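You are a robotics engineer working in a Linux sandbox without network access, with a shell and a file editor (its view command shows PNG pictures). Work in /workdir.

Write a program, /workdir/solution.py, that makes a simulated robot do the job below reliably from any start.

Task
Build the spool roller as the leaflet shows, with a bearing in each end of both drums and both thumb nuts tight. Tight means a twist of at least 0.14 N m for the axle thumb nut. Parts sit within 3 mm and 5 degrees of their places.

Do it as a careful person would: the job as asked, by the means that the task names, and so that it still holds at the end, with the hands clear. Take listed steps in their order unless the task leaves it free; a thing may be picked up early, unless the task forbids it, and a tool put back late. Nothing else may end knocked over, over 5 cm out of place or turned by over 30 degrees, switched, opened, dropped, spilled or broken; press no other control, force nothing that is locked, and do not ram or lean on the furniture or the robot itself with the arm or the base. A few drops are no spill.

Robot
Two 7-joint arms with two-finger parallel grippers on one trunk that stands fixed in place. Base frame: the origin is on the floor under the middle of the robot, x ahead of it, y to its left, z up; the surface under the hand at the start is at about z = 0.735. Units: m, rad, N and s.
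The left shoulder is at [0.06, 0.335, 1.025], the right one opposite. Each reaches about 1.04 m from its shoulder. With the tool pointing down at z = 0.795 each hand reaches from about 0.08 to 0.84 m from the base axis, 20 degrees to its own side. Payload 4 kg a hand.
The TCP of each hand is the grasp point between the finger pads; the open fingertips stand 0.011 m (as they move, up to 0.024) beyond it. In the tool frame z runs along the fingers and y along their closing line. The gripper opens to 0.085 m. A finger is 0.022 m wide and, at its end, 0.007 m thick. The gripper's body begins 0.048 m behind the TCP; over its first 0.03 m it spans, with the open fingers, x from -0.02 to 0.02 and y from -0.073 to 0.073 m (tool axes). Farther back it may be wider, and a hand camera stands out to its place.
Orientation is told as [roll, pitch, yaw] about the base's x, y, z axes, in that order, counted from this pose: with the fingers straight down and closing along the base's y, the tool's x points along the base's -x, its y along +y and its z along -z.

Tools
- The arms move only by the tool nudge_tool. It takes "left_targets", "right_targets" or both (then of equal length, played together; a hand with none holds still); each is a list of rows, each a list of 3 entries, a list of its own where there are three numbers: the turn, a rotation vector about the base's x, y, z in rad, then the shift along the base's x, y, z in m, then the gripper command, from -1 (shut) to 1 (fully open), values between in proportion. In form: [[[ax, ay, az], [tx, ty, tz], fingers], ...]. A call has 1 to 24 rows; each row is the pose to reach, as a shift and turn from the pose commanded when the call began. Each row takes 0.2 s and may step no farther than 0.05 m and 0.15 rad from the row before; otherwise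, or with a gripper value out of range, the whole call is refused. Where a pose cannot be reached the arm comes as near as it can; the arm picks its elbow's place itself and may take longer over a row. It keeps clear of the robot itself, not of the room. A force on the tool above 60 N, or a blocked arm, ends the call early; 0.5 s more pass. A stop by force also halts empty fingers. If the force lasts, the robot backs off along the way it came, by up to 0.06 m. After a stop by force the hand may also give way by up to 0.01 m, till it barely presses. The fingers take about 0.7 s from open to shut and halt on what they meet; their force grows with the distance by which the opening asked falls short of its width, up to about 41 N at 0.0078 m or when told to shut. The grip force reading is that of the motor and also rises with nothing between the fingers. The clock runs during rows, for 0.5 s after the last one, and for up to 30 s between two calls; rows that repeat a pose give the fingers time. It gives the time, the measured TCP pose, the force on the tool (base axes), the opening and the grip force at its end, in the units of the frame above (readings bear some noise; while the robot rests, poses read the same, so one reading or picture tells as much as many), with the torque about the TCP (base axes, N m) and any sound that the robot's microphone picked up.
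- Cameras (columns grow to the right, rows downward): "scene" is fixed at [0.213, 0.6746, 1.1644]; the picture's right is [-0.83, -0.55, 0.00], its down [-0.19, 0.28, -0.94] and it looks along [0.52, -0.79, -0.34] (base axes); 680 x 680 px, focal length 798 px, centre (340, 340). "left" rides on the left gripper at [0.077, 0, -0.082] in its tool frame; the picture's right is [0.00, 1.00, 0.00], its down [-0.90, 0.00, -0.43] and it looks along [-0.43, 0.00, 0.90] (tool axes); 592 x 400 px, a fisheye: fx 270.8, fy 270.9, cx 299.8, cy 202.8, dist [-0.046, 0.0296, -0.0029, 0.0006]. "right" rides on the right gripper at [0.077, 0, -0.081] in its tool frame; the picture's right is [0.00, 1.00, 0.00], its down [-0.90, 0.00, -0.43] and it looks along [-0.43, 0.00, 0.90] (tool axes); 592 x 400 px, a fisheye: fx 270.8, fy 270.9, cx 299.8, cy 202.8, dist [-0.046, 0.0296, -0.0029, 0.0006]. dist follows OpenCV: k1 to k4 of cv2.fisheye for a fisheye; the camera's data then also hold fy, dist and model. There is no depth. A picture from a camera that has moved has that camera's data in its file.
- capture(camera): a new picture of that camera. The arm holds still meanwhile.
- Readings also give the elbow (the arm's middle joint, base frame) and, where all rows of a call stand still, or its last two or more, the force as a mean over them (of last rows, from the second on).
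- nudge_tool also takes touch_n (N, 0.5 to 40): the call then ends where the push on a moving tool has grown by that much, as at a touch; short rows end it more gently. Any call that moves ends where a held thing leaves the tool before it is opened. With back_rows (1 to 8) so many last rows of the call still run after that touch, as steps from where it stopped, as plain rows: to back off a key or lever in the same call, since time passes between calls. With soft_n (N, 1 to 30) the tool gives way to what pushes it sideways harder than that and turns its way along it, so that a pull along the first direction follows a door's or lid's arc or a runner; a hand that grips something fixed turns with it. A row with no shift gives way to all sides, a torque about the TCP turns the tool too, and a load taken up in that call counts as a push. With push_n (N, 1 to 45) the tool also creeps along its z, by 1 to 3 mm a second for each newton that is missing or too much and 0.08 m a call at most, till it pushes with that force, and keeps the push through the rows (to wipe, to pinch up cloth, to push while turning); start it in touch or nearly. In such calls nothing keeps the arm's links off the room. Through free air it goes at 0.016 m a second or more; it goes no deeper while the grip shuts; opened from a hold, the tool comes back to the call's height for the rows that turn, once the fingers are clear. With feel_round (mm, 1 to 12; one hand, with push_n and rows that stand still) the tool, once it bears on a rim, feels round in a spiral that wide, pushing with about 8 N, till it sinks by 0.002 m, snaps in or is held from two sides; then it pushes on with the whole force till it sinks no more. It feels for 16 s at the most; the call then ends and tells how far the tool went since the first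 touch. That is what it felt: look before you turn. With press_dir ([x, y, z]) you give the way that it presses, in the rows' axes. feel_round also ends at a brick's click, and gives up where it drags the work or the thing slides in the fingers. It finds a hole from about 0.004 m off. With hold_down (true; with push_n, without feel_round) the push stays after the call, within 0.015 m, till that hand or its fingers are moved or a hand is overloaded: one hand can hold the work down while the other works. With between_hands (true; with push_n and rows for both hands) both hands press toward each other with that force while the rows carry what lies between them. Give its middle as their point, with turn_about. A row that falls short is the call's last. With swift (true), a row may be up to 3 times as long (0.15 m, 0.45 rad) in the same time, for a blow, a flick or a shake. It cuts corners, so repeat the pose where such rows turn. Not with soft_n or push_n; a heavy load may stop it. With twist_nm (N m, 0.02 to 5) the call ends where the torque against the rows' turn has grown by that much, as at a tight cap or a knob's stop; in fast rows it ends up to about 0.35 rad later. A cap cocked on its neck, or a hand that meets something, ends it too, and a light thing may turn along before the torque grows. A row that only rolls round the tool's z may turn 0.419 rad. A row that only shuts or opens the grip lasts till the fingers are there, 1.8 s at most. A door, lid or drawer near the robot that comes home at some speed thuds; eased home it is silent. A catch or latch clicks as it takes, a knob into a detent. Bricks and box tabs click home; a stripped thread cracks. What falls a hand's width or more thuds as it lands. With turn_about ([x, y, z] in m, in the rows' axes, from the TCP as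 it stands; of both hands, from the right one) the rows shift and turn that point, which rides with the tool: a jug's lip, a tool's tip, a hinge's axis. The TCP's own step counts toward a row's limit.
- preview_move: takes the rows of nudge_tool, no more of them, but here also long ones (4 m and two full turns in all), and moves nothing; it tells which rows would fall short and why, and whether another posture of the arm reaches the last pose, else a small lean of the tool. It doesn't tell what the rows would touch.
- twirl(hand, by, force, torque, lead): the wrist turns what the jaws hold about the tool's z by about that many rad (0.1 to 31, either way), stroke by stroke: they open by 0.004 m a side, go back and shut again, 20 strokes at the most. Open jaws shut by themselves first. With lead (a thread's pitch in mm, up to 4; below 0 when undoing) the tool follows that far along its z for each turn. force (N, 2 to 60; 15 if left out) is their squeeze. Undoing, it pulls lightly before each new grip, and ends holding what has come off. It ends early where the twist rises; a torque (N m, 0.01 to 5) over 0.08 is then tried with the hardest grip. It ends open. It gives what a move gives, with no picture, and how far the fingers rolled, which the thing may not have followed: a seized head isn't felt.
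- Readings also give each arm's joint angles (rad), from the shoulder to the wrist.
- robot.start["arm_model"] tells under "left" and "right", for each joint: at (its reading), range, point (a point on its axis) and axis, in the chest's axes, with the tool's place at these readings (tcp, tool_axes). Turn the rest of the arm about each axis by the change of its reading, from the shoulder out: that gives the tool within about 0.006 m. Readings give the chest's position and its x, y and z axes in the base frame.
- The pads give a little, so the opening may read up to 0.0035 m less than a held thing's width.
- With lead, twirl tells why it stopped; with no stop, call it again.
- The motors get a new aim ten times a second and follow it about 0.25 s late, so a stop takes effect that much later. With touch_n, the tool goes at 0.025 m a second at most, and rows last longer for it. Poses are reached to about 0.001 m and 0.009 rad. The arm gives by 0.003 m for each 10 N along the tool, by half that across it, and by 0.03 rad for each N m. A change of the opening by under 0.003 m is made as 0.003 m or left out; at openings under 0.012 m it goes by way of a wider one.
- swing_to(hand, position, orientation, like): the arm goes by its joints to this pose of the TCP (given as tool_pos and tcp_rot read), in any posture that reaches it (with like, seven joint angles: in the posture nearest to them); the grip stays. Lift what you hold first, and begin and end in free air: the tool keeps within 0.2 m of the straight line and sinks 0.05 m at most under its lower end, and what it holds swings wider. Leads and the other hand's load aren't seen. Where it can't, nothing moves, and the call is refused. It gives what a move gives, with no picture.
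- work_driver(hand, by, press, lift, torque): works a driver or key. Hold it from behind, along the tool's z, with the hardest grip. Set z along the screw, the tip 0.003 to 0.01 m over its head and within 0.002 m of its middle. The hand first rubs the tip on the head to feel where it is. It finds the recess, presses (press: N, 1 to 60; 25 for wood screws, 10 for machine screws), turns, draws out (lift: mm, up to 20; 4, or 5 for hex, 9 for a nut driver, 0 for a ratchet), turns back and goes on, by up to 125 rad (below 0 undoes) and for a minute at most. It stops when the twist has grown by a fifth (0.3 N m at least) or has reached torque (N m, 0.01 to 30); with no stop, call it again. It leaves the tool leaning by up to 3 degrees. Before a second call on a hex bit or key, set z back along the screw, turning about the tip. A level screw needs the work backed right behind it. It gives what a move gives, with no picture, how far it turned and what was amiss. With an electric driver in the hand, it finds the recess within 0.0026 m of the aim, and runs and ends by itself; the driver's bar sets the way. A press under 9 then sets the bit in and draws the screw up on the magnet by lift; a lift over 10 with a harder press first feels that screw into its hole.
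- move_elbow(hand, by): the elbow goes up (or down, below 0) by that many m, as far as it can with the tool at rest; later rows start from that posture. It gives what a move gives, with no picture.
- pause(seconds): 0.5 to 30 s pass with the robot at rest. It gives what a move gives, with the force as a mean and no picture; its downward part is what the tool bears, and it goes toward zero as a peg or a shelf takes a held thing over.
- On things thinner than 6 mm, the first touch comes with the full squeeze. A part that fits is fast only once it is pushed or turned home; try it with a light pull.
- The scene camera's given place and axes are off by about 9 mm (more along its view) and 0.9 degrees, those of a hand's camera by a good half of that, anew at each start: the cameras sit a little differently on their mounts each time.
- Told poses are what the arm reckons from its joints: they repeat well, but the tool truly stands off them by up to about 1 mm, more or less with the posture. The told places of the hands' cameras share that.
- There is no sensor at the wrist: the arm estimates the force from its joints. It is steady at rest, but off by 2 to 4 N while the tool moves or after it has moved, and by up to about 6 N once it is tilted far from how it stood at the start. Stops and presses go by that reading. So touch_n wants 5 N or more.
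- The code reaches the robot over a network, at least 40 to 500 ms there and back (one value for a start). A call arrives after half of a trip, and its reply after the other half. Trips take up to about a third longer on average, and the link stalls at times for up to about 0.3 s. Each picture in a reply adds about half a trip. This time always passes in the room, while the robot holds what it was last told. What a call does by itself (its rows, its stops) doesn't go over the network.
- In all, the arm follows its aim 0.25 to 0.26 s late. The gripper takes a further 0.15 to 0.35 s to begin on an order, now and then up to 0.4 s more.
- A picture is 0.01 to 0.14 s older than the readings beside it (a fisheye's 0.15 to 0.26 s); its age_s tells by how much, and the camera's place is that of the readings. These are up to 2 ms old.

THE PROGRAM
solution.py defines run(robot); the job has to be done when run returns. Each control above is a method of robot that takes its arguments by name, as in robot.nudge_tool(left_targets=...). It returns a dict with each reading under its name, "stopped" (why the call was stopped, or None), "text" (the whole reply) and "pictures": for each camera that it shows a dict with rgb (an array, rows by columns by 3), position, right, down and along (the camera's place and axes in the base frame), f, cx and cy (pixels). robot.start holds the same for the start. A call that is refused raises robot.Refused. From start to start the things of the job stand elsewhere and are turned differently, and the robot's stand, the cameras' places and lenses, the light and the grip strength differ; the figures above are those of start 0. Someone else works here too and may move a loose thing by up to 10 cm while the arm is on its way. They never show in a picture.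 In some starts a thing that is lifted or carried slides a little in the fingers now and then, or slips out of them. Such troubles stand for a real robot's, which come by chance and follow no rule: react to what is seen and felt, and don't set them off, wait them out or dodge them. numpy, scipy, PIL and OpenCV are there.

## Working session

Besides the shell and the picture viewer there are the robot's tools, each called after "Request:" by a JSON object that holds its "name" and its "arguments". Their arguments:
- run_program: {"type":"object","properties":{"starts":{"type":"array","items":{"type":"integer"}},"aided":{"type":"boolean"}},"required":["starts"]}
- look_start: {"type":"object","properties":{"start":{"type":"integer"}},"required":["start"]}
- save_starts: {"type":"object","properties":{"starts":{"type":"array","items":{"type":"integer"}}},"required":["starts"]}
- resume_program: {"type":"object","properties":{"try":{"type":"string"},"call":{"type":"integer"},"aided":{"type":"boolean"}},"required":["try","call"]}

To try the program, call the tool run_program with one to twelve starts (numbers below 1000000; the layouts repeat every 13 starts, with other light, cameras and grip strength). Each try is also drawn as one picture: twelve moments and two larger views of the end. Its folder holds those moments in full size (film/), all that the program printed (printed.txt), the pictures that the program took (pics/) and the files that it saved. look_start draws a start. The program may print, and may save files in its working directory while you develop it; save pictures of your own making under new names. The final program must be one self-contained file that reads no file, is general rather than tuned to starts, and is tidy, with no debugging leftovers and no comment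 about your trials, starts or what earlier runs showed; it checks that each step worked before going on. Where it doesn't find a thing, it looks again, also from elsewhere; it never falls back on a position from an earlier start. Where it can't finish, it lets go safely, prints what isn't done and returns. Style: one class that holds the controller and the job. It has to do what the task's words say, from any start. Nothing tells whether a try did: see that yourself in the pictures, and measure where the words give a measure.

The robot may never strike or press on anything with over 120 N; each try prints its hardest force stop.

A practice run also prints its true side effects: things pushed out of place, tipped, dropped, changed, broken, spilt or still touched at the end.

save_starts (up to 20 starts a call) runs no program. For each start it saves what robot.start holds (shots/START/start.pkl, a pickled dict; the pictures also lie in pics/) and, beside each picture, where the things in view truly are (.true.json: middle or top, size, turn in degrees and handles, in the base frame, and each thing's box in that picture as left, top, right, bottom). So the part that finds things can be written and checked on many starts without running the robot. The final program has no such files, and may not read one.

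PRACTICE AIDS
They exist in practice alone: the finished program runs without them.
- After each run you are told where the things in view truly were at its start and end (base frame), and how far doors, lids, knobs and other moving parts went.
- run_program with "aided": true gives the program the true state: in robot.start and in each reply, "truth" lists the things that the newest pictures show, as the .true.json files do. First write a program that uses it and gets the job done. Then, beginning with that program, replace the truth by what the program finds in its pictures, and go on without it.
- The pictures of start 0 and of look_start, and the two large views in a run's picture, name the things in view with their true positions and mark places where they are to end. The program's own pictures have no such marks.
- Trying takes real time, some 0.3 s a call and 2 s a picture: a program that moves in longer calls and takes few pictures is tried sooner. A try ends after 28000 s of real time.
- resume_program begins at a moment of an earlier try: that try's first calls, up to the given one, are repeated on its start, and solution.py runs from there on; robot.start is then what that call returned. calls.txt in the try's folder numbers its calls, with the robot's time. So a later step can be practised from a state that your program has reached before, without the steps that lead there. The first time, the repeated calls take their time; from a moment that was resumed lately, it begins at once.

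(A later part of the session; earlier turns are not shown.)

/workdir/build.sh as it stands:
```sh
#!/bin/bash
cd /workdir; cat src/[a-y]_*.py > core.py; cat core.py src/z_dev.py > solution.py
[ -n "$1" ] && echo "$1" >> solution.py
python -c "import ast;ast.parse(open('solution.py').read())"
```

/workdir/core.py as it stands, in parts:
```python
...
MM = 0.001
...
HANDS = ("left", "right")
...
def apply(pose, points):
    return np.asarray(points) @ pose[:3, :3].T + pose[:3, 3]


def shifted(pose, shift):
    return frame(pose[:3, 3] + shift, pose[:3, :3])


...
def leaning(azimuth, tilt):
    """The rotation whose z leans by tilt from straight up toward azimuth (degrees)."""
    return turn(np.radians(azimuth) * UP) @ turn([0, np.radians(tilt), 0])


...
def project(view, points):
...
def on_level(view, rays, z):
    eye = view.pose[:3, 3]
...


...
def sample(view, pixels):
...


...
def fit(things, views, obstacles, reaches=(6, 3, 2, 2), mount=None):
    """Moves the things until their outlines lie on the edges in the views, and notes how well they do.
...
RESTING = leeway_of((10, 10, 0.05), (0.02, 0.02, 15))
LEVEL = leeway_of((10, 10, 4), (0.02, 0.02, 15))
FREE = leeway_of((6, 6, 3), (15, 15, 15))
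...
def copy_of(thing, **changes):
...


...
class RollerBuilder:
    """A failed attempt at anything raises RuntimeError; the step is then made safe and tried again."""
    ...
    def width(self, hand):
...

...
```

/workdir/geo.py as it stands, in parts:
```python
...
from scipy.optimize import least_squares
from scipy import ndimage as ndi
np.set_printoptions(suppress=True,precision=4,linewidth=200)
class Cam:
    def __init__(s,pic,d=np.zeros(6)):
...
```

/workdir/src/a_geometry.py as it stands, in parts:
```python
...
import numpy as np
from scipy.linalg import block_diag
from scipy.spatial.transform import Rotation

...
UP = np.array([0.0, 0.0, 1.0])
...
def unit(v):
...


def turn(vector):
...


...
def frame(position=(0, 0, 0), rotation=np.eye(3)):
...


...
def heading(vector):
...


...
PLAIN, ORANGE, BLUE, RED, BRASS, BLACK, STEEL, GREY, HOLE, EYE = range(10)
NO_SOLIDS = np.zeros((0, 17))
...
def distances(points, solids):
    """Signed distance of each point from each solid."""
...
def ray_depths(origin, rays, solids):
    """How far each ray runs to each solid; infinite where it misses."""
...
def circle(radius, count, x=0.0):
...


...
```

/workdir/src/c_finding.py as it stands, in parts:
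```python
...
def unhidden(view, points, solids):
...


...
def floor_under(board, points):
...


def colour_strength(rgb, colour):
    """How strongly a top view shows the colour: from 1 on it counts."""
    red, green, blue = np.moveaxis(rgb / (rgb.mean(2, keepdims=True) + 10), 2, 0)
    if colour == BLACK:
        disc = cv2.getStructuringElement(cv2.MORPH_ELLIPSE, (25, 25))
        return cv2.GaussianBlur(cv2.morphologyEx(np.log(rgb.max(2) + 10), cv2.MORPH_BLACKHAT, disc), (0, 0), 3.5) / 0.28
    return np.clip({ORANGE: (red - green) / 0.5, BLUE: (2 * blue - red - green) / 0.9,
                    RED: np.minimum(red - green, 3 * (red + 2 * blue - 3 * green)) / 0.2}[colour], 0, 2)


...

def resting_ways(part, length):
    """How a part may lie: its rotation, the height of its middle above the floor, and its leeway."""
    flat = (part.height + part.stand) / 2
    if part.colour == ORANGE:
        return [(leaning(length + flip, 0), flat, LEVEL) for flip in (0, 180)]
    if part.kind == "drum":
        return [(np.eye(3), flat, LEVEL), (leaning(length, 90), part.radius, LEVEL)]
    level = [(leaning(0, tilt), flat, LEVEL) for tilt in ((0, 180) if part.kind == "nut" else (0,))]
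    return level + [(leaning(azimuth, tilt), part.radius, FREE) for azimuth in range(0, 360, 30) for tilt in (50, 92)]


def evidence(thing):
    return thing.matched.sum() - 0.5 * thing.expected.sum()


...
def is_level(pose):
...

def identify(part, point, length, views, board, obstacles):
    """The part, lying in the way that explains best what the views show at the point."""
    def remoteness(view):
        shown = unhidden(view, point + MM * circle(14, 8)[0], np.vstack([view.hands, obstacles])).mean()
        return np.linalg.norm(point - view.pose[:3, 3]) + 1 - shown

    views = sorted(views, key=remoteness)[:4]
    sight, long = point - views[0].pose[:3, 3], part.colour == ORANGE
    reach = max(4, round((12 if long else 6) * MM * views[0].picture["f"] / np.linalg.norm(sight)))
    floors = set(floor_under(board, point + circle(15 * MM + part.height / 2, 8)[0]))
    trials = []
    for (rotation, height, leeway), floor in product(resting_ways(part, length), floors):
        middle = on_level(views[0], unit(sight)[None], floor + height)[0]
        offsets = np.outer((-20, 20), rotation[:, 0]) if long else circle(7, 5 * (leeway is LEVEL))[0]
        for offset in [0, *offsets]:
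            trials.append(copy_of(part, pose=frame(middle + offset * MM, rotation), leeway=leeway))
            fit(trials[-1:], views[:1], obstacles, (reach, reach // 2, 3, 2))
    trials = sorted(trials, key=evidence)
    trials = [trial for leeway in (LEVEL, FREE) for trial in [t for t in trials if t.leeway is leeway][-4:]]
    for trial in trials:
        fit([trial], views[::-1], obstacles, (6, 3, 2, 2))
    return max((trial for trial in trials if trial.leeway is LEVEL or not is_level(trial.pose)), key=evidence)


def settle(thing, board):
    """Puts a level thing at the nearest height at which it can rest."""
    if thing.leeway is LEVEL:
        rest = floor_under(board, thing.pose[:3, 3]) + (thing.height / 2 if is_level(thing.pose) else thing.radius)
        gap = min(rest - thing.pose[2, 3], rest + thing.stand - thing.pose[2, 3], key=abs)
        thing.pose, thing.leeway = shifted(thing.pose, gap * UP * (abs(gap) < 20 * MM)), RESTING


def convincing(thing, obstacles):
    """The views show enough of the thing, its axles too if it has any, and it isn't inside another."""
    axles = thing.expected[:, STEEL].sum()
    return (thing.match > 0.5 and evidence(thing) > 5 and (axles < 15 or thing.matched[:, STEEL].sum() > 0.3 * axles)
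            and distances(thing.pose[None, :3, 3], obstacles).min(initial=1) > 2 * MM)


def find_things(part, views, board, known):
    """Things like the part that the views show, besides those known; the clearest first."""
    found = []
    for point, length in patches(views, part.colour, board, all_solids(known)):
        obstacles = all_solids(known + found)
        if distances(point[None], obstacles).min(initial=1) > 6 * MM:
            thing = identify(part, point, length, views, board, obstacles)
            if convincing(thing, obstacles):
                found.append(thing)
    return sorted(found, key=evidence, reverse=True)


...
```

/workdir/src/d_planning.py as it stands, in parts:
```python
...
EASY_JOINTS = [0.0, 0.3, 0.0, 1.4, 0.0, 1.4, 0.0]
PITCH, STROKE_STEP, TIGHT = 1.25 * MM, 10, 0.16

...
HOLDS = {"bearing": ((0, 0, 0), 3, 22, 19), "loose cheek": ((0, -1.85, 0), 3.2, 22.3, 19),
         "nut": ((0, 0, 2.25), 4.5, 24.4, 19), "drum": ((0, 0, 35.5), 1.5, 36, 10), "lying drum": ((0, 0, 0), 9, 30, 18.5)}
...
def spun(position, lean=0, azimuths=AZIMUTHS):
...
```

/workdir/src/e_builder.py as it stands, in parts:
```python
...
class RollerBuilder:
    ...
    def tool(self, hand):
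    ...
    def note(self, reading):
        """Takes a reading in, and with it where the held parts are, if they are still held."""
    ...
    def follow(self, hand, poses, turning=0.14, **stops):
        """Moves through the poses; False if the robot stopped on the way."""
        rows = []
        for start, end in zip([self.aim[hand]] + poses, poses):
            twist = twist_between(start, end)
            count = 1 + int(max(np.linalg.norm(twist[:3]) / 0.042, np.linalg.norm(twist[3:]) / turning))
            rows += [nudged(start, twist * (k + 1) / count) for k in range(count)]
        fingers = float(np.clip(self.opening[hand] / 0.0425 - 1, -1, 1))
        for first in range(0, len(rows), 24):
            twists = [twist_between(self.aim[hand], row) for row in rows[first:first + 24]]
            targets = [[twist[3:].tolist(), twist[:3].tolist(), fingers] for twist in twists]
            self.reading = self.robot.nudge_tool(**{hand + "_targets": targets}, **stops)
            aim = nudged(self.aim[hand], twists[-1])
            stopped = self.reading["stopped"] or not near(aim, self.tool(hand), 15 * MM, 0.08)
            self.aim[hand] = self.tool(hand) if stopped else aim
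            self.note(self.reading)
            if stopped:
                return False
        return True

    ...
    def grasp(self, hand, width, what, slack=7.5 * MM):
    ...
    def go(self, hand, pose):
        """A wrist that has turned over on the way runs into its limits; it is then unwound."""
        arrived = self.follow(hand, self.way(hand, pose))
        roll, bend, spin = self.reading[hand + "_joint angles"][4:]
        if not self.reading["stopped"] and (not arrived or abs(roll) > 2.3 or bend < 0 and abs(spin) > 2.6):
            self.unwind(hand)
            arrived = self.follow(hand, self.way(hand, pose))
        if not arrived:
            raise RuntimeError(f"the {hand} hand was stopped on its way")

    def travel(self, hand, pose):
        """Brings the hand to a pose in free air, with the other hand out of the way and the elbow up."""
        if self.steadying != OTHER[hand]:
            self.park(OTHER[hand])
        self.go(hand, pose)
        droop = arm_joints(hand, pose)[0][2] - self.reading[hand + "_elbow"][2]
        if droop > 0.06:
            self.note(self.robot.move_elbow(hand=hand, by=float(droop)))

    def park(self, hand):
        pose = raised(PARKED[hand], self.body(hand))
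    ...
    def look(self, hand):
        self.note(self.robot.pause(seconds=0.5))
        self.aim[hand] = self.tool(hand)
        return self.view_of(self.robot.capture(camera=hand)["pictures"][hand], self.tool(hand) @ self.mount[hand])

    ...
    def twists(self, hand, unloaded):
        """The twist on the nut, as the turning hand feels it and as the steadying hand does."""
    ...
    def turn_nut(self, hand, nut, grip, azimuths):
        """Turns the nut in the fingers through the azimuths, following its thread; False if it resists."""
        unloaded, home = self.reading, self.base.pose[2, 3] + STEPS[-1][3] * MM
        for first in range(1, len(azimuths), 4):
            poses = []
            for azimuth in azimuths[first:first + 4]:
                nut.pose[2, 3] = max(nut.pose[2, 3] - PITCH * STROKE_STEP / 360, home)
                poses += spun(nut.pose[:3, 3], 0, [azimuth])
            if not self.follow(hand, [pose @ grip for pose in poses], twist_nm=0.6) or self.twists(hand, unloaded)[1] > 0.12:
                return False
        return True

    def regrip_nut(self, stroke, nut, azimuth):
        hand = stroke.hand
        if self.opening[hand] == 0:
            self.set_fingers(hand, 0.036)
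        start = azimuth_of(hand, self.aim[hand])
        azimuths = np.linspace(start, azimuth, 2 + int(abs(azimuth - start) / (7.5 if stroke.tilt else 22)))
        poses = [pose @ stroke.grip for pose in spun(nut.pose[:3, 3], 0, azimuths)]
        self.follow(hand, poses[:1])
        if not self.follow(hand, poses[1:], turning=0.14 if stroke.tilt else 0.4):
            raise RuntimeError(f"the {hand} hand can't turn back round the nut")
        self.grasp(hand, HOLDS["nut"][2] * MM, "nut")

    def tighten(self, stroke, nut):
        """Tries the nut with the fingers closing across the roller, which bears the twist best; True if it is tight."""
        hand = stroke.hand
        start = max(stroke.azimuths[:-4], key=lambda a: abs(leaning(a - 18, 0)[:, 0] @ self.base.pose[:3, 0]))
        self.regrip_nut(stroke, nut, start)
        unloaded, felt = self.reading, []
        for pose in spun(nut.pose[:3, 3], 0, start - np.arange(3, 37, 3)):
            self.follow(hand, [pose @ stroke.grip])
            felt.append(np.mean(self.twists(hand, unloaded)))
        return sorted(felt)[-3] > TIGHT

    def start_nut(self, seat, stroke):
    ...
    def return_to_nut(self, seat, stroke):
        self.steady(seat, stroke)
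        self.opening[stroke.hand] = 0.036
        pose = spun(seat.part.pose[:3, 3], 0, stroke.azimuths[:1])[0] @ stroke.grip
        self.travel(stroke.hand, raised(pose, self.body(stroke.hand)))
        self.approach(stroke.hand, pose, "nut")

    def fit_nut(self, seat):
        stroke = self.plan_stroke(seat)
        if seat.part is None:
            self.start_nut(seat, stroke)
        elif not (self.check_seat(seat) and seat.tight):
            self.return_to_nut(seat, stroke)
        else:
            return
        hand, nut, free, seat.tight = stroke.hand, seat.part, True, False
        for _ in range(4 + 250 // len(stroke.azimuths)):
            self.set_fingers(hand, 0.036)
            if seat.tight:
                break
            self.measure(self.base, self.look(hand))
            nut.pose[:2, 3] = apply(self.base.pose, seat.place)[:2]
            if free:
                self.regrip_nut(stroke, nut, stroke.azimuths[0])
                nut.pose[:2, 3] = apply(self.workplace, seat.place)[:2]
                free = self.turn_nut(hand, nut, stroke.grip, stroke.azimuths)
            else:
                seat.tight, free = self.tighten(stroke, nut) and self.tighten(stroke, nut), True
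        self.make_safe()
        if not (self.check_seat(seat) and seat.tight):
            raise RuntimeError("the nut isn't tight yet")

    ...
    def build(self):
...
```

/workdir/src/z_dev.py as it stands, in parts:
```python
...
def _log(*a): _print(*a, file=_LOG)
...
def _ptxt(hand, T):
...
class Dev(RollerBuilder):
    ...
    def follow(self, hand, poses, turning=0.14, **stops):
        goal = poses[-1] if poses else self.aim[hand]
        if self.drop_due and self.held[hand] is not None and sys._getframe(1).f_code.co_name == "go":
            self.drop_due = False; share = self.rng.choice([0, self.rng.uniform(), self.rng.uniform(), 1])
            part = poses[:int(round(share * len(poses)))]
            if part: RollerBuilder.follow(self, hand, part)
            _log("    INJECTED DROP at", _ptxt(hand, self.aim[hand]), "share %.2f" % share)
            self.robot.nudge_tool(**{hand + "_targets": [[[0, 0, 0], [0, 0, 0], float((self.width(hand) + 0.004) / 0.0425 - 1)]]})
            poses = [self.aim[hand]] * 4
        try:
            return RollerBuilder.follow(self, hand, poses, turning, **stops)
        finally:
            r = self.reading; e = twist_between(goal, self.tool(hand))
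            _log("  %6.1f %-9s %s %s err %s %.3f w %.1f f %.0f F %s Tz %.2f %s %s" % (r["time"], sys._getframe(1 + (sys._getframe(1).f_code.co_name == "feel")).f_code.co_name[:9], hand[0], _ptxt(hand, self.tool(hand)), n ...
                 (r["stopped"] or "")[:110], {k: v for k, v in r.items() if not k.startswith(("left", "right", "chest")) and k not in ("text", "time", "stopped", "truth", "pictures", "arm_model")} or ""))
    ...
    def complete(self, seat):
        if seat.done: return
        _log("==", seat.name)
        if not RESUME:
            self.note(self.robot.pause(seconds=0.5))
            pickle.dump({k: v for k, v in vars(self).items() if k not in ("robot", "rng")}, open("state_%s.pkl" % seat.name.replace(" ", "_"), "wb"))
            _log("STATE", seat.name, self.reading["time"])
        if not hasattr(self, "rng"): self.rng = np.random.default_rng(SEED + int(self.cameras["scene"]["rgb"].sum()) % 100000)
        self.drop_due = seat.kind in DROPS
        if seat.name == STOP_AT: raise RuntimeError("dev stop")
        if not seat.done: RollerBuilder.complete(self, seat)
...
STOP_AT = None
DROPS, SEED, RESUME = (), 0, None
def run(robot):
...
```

```bash
cd /workdir && python - <<'E'
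p='src/e_builder.py'; s=open(p).read()
def rep(a,b):
    global s
    assert s.count(a)==1,(s.count(a),a); s=s.replace(a,b)
rep('''            self.aim[hand] = self.tool(hand) if stopped else aim
''','''            self.aim.update({side: self.tool(side) for side in HANDS} if stopped else {hand: aim})
''')
rep('''            raise RuntimeError(f"the {hand} hand was stopped on its way")
''','''            raise RuntimeError(f"the {hand} hand was stopped on its way")
        self.aim[hand] = self.tool(hand)
''')
rep('''        self.note(self.robot.pause(seconds=0.5))
        self.aim[hand] = self.tool(hand)
''','''        self.note(self.robot.pause(seconds=0.5))
''')
rep('''            if not self.follow(hand, [pose @ grip for pose in poses], twist_nm=0.6) or self.twists(hand, unloaded)[1] > 0.12:
                return False
''','''            arrived = self.follow(hand, [pose @ grip for pose in poses], twist_nm=0.6)
            push = np.subtract(self.reading[hand + "_force"], unloaded[hand + "_force"])
            if not arrived or self.twists(hand, unloaded)[1] > 0.12 or np.hypot(*push[:2]) > 6:
                return False
''')
rep('''    def regrip_nut(self, stroke, nut, azimuth):
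        hand = stroke.hand
''','''    def regrip_nut(self, seat, stroke, azimuth):
        """Takes the nut anew at that azimuth, and keeps this end of the roller from drifting."""
        hand, nut = stroke.hand, seat.part
''')
rep('''        self.grasp(hand, HOLDS["nut"][2] * MM, "nut")
''','''        self.grasp(hand, HOLDS["nut"][2] * MM, "nut")
        drift = (nut.pose[:3, 3] - apply(self.workplace, seat.place)) * (1, 1, 0)
        nut.pose = shifted(nut.pose, -drift)
        self.follow(hand, [shifted(poses[-1], -drift)])
''')
rep('''    def tighten(self, stroke, nut):
        """Tries the nut with the fingers closing across the roller, which bears the twist best; True if it is tight."""
        hand = stroke.hand
        start = max(stroke.azimuths[:-4], key=lambda a: abs(leaning(a - 18, 0)[:, 0] @ self.base.pose[:3, 0]))
        self.regrip_nut(stroke, nut, start)
        unloaded, felt = self.reading, []
        for pose in spun(nut.pose[:3, 3], 0, start - np.arange(3, 37, 3)):
            self.follow(hand, [pose @ stroke.grip])
            felt.append(np.mean(self.twists(hand, unloaded)))
        return sorted(felt)[-3] > TIGHT
''','''    def tighten(self, seat, stroke):
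        """Turns the nut a little, the fingers closing across the roller, which bears that best; gives the twist."""
        start = max(stroke.azimuths[:-4], key=lambda a: abs(leaning(a - 18, 0)[:, 0] @ self.base.pose[:3, 0]))
        self.regrip_nut(seat, stroke, start)
        unloaded, felt = self.reading, []
        for pose in spun(seat.part.pose[:3, 3], 0, start - np.arange(3, 37, 3)):
            self.follow(stroke.hand, [pose @ stroke.grip])
            felt.append(np.mean(self.twists(stroke.hand, unloaded)))
        return sorted(felt)[-3]
''')
rep('''        self.opening[stroke.hand] = 0.036
        pose = spun(''','''        self.opening[stroke.hand] = 0.036
        seat.part.pose[:2, 3] = apply(self.base.pose, seat.place)[:2]
        pose = spun(''')
rep('''                self.regrip_nut(stroke, nut, stroke.azimuths[0])
                nut.pose[:2, 3] = apply(self.workplace, seat.place)[:2]
''','''                self.regrip_nut(seat, stroke, stroke.azimuths[0])
''')
rep('''                seat.tight, free = self.tighten(stroke, nut) and self.tighten(stroke, nut), True
''','''                twist, free = self.tighten(seat, stroke), True
                seat.tight = twist > 0.6 * TIGHT and (twist + self.tighten(seat, stroke)) / 2 > TIGHT
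''')
open(p,'w').write(s)
p='src/z_dev.py'; s=open(p).read()
rep('''        self.note(self.robot.pause(seconds=0.5))
        self.aim[hand] = self.tool(hand)
''','''        self.note(self.robot.pause(seconds=0.5))
''')
open(p,'w').write(s)
E
sed -i 's/TIGHT = 1.25 \* MM, 10, 0.16/TIGHT = 1.25 * MM, 10, 0.155/' src/d_planning.py
cat > rs.sh <<'E'
#!/bin/bash
# rs.sh run "seat name" ['extra']  : builds a resuming program and tells the call number
t=$(grep "STATE $2 " runs/$1/dev.log | awk '{print $NF}')
./build.sh "RESUME='/workdir/runs/$1/state_${2// /_}.pkl'; $3"
grep -E " $t s pause" runs/$1/calls.txt
E
chmod +x rs.sh; ./rs.sh 021_start47 "thumb nut 2"
```

```text
383 695.5 s pause
```

```bash
cd /workdir && python - <<'E'
p='src/e_builder.py'; s=open(p).read()
def rep(a,b):
    global s
    assert s.count(a)==1,(s.count(a),a); s=s.replace(a,b)
rep('''            raise RuntimeError(f"the {hand} hand was stopped on its way")
        self.aim[hand] = self.tool(hand)
''','''            raise RuntimeError(f"the {hand} hand was stopped on its way")
''')
rep('''            self.note(self.robot.move_elbow(hand=hand, by=float(droop)))
''','''            self.note(self.robot.move_elbow(hand=hand, by=float(droop)))
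        self.aim[hand] = self.tool(hand)
''')
open(p,'w').write(s)
E
./rs.sh 021_start47 "thumb nut 2"
```

```text
383 695.5 s pause
```

Request:
{"name": "resume_program", "arguments": {"try": "021_start47", "call": 383, "aided": true}}

```text
start 47: the program ran to its end; ended at 1013 s after 168 calls; force stops 0; side effects: none; picture: runs/022_start47/film.png
truly, at the start (base frame, m): drum bearing middle [0.635, 0.155, 0.756], turned -90.0 degrees; roller drum middle [0.678, 0.309, 0.783], turned 53.0 degrees; drum bearing middle [0.655, 0.215, 0.756], turned -90.0 degrees; drum bearing middle [0.635, -0.115, 0.756], turned -90.0 degrees; roller drum middle [0.694, -0.241, 0.783], turned -65.0 degrees; drum bearing middle [0.655, -0.175, 0.756], turned -90.0 degrees; loose cheek middle [0.786, 0.02, 0.758], turned -90.0 degrees; axle thumb nut middle [0.591, 0.183, 0.753], turned 126.0 degrees; axle thumb nut middle [0.547, -0.132, 0.747], turned -47.0 degrees; axle cheek middle [0.666, 0.02, 0.794], turned -90.0 degrees; spool roller kit board middle [0.705, 0.02, 0.746], turned -90.0 degrees
truly, at the end (base frame, m): roller drum middle [0.671, 0.07, 0.791], turned 50.0 degrees; roller drum middle [0.668, -0.03, 0.791], turned -62.0 degrees; loose cheek middle [0.666, 0.02, 0.832], turned -92.0 degrees; axle thumb nut middle [0.671, 0.07, 0.844], turned -115.0 degrees; axle thumb nut middle [0.668, -0.03, 0.844], turned 92.0 degrees; axle cheek middle [0.665, 0.02, 0.794], turned -91.0 degrees; spool roller kit board middle [0.705, 0.02, 0.746], turned -90.0 degrees
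thumb nut 2: in place
The spool roller is built.
```

```bash
cd /workdir && python - <<'E'
p='src/z_dev.py'; s=open(p).read()
a=s.index('        if self.drop_due and'); b=s.index('        try:\n            return RollerBuilder.follow')
s=s[:a]+'''        if self.drop_due and self.held[hand] is not None and sys._getframe(1).f_code.co_name == "go" and self.rng.uniform() < CHANCE:
            self.drop_due -= 1; share = self.rng.choice([0, self.rng.uniform(), self.rng.uniform(), 1]); n = int(round(share * len(poses)))
            if poses[:n]: RollerBuilder.follow(self, hand, poses[:n])
            _log("    INJECTED DROP at", _ptxt(hand, self.aim[hand]), "share %.2f" % share)
            self.opening[hand] = self.width(hand) + 0.009
            RollerBuilder.follow(self, hand, (poses[n:] + [goal] * 5)[:5], 0.14)
            self.opening[hand] = 0
            poses = [self.aim[hand]] * 4
'''+s[b:]
s=s.replace('self.drop_due = seat.kind in DROPS','self.drop_due = DROPS.count(seat.kind)')
s=s.replace('DROPS, SEED, RESUME = (), 0, None','DROPS, SEED, RESUME, CHANCE = (), 0, None, 0.55')
open(p,'w').write(s)
E
./rs.sh 021_start40 "loose cheek" 'DROPS=("loose cheek",)*6; STOP_AT="thumb nut 1"; SEED=1'
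```

```text
187 364.4 s pause
```

Request:
{"name": "resume_program", "arguments": {"try": "021_start40", "call": 187, "aided": true}}

```text
start 40: the program ran to its end; ended at 2828 s after 1227 calls; force stops 0; side effects: none; picture: runs/023_start40/film.png
truly, at the start (base frame, m): drum bearing middle [0.635, 0.155, 0.756], turned -90.0 degrees; roller drum middle [0.713, 0.207, 0.783], turned -113.0 degrees; drum bearing middle [0.655, 0.215, 0.756], turned -90.0 degrees; drum bearing middle [0.635, -0.115, 0.756], turned -90.0 degrees; roller drum middle [0.706, -0.254, 0.783], turned -140.0 degrees; drum bearing middle [0.655, -0.175, 0.756], turned -90.0 degrees; loose cheek middle [0.786, 0.02, 0.758], turned -90.0 degrees; axle thumb nut middle [0.546, 0.097, 0.746], turned 113.0 degrees; axle thumb nut middle [0.591, -0.098, 0.753], turned -4.0 degrees; axle cheek middle [0.666, 0.02, 0.794], turned -90.0 degrees; spool roller kit board middle [0.705, 0.02, 0.746], turned -90.0 degrees
truly, at the end (base frame, m): roller drum middle [0.669, 0.069, 0.791], turned -114.0 degrees; roller drum middle [0.67, -0.03, 0.791], turned -141.0 degrees; loose cheek middle [0.665, 0.02, 0.835], turned -89.0 degrees; axle thumb nut middle [0.546, 0.097, 0.746], turned 113.0 degrees; axle thumb nut middle [0.591, -0.098, 0.753], turned -4.0 degrees; axle cheek middle [0.665, 0.02, 0.794], turned -90.0 degrees; spool roller kit board middle [0.705, 0.02, 0.746], turned -90.0 degrees
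loose cheek: the loose cheek slipped out of the left hand
loose cheek: no loose cheek is to be seen
loose cheek: no loose cheek is to be seen
loose cheek: no loose cheek is to be seen
loose cheek: no loose cheek is to be seen
loose cheek: no loose cheek is to be seen
loose cheek: no loose cheek is to be seen
loose cheek: no loose cheek is to be seen
loose cheek: no loose cheek is to be seen
loose cheek: no loose cheek is to be seen
loose cheek: no loose cheek is to be seen
loose cheek: no loose cheek is to be seen
gave up on the loose cheek
Not done: loose cheek, thumb nut 1, thumb nut 2
```

```bash
cd /workdir && cat > ev.sh <<'E'
#!/bin/bash
# ev.sh run : events only
r=${1:-$(ls runs | tail -1)}; grep -E "PRINT|plan|adopt|MISS|INJ|UNW|DRAG|Error|seat " runs/$r/dev.log | sed -E 's/ +/ /g; s/\[ /[/g' | uniq | cut -c1-${W:-150} | head -${2:-45}
E
chmod +x ev.sh; ./ev.sh
```

```text
 plan 0.4s to lean 0 loose cheek left cost 3.80 [0.788 0.0328 0.7737] az -90 tilt 45 point [-1.5 0. 20. ]
 INJECTED DROP at [0.6471 0.0412 0.8858] az -90 tilt 45 share 0.78
PRINT loose cheek: the loose cheek slipped out of the left hand
PRINT loose cheek: no loose cheek is to be seen
 UNWIND left [1.381, 0.572, 0.668, 1.995, -2.618, -0.278, 1.792]
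 UNWOUND [0.4699 0.2994 1.1498] az 0 tilt 0 [0.056, 0.236, -0.024, 1.257, 0.007, 1.651, -0.079] None
 adopt nut match 0.92 at [0.5911 -0.098 0.753 ] lean 0.0 yaw -4.5 TRUE err [0.1 0. 0. ] tilt 0 yaw -4.0
 adopt nut match 0.81 at [0.5466 0.0966 0.7467] lean 52.4 yaw -176.0 TRUE err [0.6 -0.4 0.7] tilt 50 yaw 113.0
 UNWIND left [-0.834, 0.88, -1.157, 1.648, -2.175, -0.965, 2.735]
 UNWOUND [0.4696 0.2998 1.1501] az -0 tilt -0 [0.042, 0.237, -0.038, 1.253, 0.007, 1.655, -0.075] None
 adopt axle cheek match 0.51 at [0.6701 0.0197 0.7495] lean 0.0 yaw -89.7 TRUE err [1.1 -0.4 -0. ] tilt 0 yaw -90.0
PRINT loose cheek: no loose cheek is to be seen
 UNWIND left [-0.785, 0.798, -1.004, 1.651, -2.328, -0.862, 2.848]
 UNWOUND [0.4701 0.3001 1.1499] az 0 tilt 0 [0.04, 0.236, -0.038, 1.255, 0.009, 1.651, -0.079] None
PRINT loose cheek: no loose cheek is to be seen
 UNWIND left [-0.785, 0.792, -1.004, 1.658, -2.321, -0.857, 2.845]
 UNWOUND [0.4704 0.3001 1.1499] az -0 tilt -0 [0.016, 0.239, -0.068, 1.251, 0.01, 1.653, -0.08] None
PRINT loose cheek: no loose cheek is to be seen
 UNWIND left [-0.747, 0.757, -0.923, 1.655, -2.396, -0.824, 2.894]
 UNWOUND [0.4701 0.3004 1.1496] az 0 tilt -0 [0.031, 0.239, -0.049, 1.251, 0.009, 1.655, -0.08] None
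 adopt nut match 0.94 at [0.5914 -0.0983 0.753 ] lean 0.0 yaw -3.5 TRUE err [0.4 -0.3 0. ] tilt 0 yaw -4.0
 adopt nut match 0.80 at [0.5468 0.0966 0.7465] lean 52.5 yaw -178.4 TRUE err [0.8 -0.4 0.5] tilt 50 yaw 113.0
 adopt axle cheek match 0.51 at [0.6699 0.0197 0.7495] lean 0.0 yaw -89.8 TRUE err [0.9 -0.3 -0. ] tilt 0 yaw -90.0
PRINT loose cheek: no loose cheek is to be seen
 UNWIND left [-0.791, 0.805, -1.016, 1.648, -2.318, -0.873, 2.848]
 UNWOUND [0.4697 0.3 1.1502] az 0 tilt -0 [0.037, 0.236, -0.049, 1.253, 0.012, 1.655, -0.084] None
PRINT loose cheek: no loose cheek is to be seen
 UNWIND left [-0.777, 0.787, -0.99, 1.655, -2.335, -0.853, 2.859]
 UNWOUND [0.4698 0.3004 1.1498] az 0 tilt 0 [0.024, 0.234, -0.061, 1.258, 0.014, 1.646, -0.084] None
PRINT loose cheek: no loose cheek is to be seen
 UNWIND left [-0.735, 0.747, -0.899, 1.658, -2.416, -0.808, 2.901]
 UNWOUND [0.4703 0.3003 1.1494] az -0 tilt -0 [0.047, 0.236, -0.024, 1.255, 0.0, 1.651, -0.068] None
 adopt nut match 0.94 at [0.591 -0.0982 0.753 ] lean 0.0 yaw 3.2 TRUE err [-0. -0.2 0. ] tilt 0 yaw -4.0
 adopt nut match 0.80 at [0.5467 0.0969 0.7467] lean 52.3 yaw 174.8 TRUE err [0.7 -0.1 0.7] tilt 50 yaw 113.0
 adopt axle cheek match 0.54 at [0.67 0.0197 0.7495] lean 0.0 yaw -89.7 TRUE err [1. -0.4 -0. ] tilt 0 yaw -90.0
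 UNWIND left [1.021, 0.862, 1.286, 1.993, 1.925, -0.471, -2.772]
 UNWOUND [0.4704 0.3006 1.1497] az 0 tilt 0 [0.089, 0.234, 0.023, 1.257, 0.0, 1.649, -0.07] None
PRINT loose cheek: no loose cheek is to be seen
 UNWIND left [-0.771, 0.782, -0.981, 1.651, -2.339, -0.855, 2.855]
 UNWOUND [0.4705 0.3009 1.1496] az -0 tilt 0 [0.016, 0.237, -0.07, 1.255, 0.014, 1.649, -0.079] None
PRINT loose cheek: no loose cheek is to be seen
 UNWIND left [-0.775, 0.789, -0.984, 1.649, -2.344, -0.859, 2.864]
 UNWOUND [0.4702 0.3001 1.1498] az -0 tilt 0 [0.052, 0.234, -0.024, 1.257, 0.007, 1.649, -0.072] None
PRINT loose cheek: no loose cheek is to be seen
 UNWIND left [1.395, 0.578, 0.691, 2.002, -2.634, -0.265, 1.805]
```

```bash
cd /workdir && cp -r src src_bak1 && python - <<'E'
def rep(a,b):
    global s
    assert s.count(a)==1,(s.count(a),a); s=s.replace(a,b)
p='src/a_geometry.py'; s=open(p).read()
rep('''from scipy.linalg import block_diag
''','''from scipy import ndimage
from scipy.linalg import block_diag
''')
open(p,'w').write(s)

p='src/c_finding.py'; s=open(p).read()
rep('''def colour_strength(''','''def support_under(board, point, solids):
    return max(floor_under(board, point), point[2] - ray_depths(point, -UP[None], solids).min(initial=1))


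def colour_strength(''')
a=s.index('def resting_ways'); b=s.index('def evidence')
s=s[:a]+'''def lumps(views, colour, centre, solids):
    """The middle and long axis of the largest lumps of the colour in the space above the centre, besides the solids."""
    across = np.arange(-0.12, 0.12, 3 * MM)
    grid = centre + np.stack(np.meshgrid(across, across, np.arange(-9, 112, 3) * MM), -1).transpose(2, 0, 1, 3)
    coloured = np.array([[colour_strength(sample(view, project(view, level)), colour) > 0.7 for level in grid]
                         for view in views])
    kept = coloured.sum(0) > 1
    points, votes = grid[kept], 0
    for view, shows in zip(views, coloured[:, kept]):
        eye = view.pose[:3, 3]
        explained = np.isfinite(ray_depths(eye, unit(points - eye), solids[solids[:, 7] == colour])).any(1)
        votes += unhidden(view, points, np.vstack([solids, view.hands])) * np.where(shows, ~explained, -len(views))
    kept[kept] = (votes > 1) & (distances(points, solids).min(1, initial=1) > 2 * MM)
    labels = ndimage.label(ndimage.binary_dilation(kept, iterations=3))[0][kept]
    for label in np.argsort(-np.bincount(labels))[:min(3, labels.max(initial=0))]:
        points = grid[kept][labels == label]
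        middle = points.mean(0)
        yield middle, np.linalg.eigh((points - middle).T @ (points - middle))[1][:, -1]


def resting_ways(part, length):
    """How a part may lie: its rotation, the height of its middle above the floor, and its leeway."""
    flat = (part.height + part.stand) / 2
    if part.colour == ORANGE:
        return [(leaning(length + flip, 0), flat, LEVEL) for flip in (0, 180)]
    if part.kind == "drum":
        return [(np.eye(3), flat, LEVEL), (leaning(length, 90), part.radius, LEVEL)]
    level = [(leaning(0, tilt), flat, LEVEL) for tilt in ((0, 180) if part.kind == "nut" else (0,))]
    return level + [(leaning(azimuth, tilt), part.radius, FREE) for azimuth in range(0, 360, 30) for tilt in (50, 92)]


def resting_guesses(part, point, length, view, board, obstacles):
    """Poses, with their leeways, in which the part would rest and show at the point in the view."""
    sight, guesses = unit(point - view.pose[:3, 3])[None], []
    floors = {round(support_under(board, point + 5 * MM * UP + offset, obstacles), 3)
              for offset in [0, *circle(15 * MM + part.height / 2, 8)[0]]}
    for (rotation, height, leeway), floor in product(resting_ways(part, length), floors):
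        offsets = np.outer((-20, 20), rotation[:, 0]) if part.colour == ORANGE else circle(7, 5 * (leeway is LEVEL))[0]
        guesses += [(frame(on_level(view, sight, floor + height)[0] + offset * MM, rotation), leeway)
                    for offset in [0, *offsets]]
    return guesses


def odd_guesses(part, middle, axis):
    """Poses, with their leeways, in which the part would fill a lump."""
    ways = [(rotation, leeway) for rotation, _, leeway in resting_ways(part, heading(axis))]
    along = leaning(heading(axis), np.degrees(np.arccos(axis[2])))
    if part.colour == ORANGE:
        ways += [(along @ turn(np.radians(roll) * UP) @ leaning(0, -90), FREE) for roll in range(0, 360, 30)]
    if part.kind == "drum":
        ways.append((along, FREE))
    shifts = (-20, 0, 20) if part.colour in (ORANGE, BLUE) else (0,)
    return [(frame(middle + shift * MM * axis, rotation), leeway) for (rotation, leeway), shift in product(ways, shifts)]


'''+s[b:]
a=s.index('def identify'); b=s.index('def convincing')
s=s[:a]+'''def best_views(point, views, obstacles):
    def remoteness(view):
        shown = unhidden(view, point + MM * circle(14, 8)[0], np.vstack([view.hands, obstacles])).mean()
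        return np.linalg.norm(point - view.pose[:3, 3]) + 1 - shown

    return sorted(views, key=remoteness)[:4]


def identify(part, guesses, views, obstacles, at_first=1):
    """The part, lying in the way that explains the views best; the guesses are sifted in the first of them."""
    pixel = np.linalg.norm(guesses[0][0][:3, 3] - views[0].pose[:3, 3]) / views[0].picture["f"]
    reach = max(4, round((12 if part.colour == ORANGE else 6) * MM / pixel))
    trials = [copy_of(part, pose=pose, leeway=leeway) for pose, leeway in guesses]
    for trial in trials:
        fit([trial], views[:at_first], obstacles, (reach, reach // 2, 3, 2))
    trials = sorted(trials, key=evidence)
    trials = [trial for leeway in (LEVEL, FREE) for trial in [t for t in trials if t.leeway is leeway][-4:]]
    for trial in trials:
        fit([trial], views[::-1], obstacles, (6, 3, 2, 2))
    return max(trials, key=lambda trial: evidence(trial) - 0.2 * trial.expected.sum() * (trial.leeway is FREE and is_level(trial.pose)))


def rest_gap(thing, board, obstacles):
    """How far the thing lies under the nearest height at which it can rest."""
    rest = support_under(board, thing.pose[:3, 3], obstacles) - thing.pose[2, 3]
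    rest += thing.height / 2 if is_level(thing.pose) else thing.radius
    return min(rest, rest + thing.stand, key=abs)


def settle(thing, board, obstacles):
    gap = rest_gap(thing, board, obstacles)
    if thing.leeway is LEVEL and abs(gap) < 20 * MM:
        thing.pose, thing.leeway = shifted(thing.pose, gap * UP), RESTING


'''+s[b:]
rep('''            thing = identify(part, point, length, views, board, obstacles)
''','''            best = best_views(point, views, obstacles)
            thing = identify(part, resting_guesses(part, point, length, best[0], board, obstacles), best, obstacles)
''')
rep("settle(thing, board)\n","settle(thing, board, NO_SOLIDS)\n")
open(p,'w').write(s)
E
grep -n "settle\|identify\|floor_under\|right_way_up" src/*.py
```

```text
src/c_finding.py:47:def floor_under(board, points):
src/c_finding.py:52:    return max(floor_under(board, point), point[2] - ray_depths(point, -UP[None], solids).min(initial=1))
src/c_finding.py:69:    grid[..., 2] = cv2.blur(floor_under(board, grid), (9, 9)) + level * MM
src/c_finding.py:166:def identify(part, guesses, views, obstacles, at_first=1):
src/c_finding.py:187:def settle(thing, board, obstacles):
src/c_finding.py:207:            thing = identify(part, resting_guesses(part, point, length, best[0], board, obstacles), best, obstacles)
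src/c_finding.py:226:                    settle(thing, board, NO_SOLIDS)
src/d_planning.py:154:def right_way_up(part):
src/e_builder.py:225:        settle(found, self.board)
src/e_builder.py:238:            found = identify(thing, point, length, views, self.board, others)
src/e_builder.py:328:            rests = [(pose, floor_under(self.board, pose[:3, 3]) - drop) for pose, drop in ((poses[0], 0), (goals[0], 4 * MM))]
src/e_builder.py:368:        floors = floor_under(self.board, spots[:, None] + circle(size + 15 * MM, 8)[0])
src/e_builder.py:419:            move = self.plan_move([part for part in parts if right_way_up(part)], goals, tilts, hands)
```

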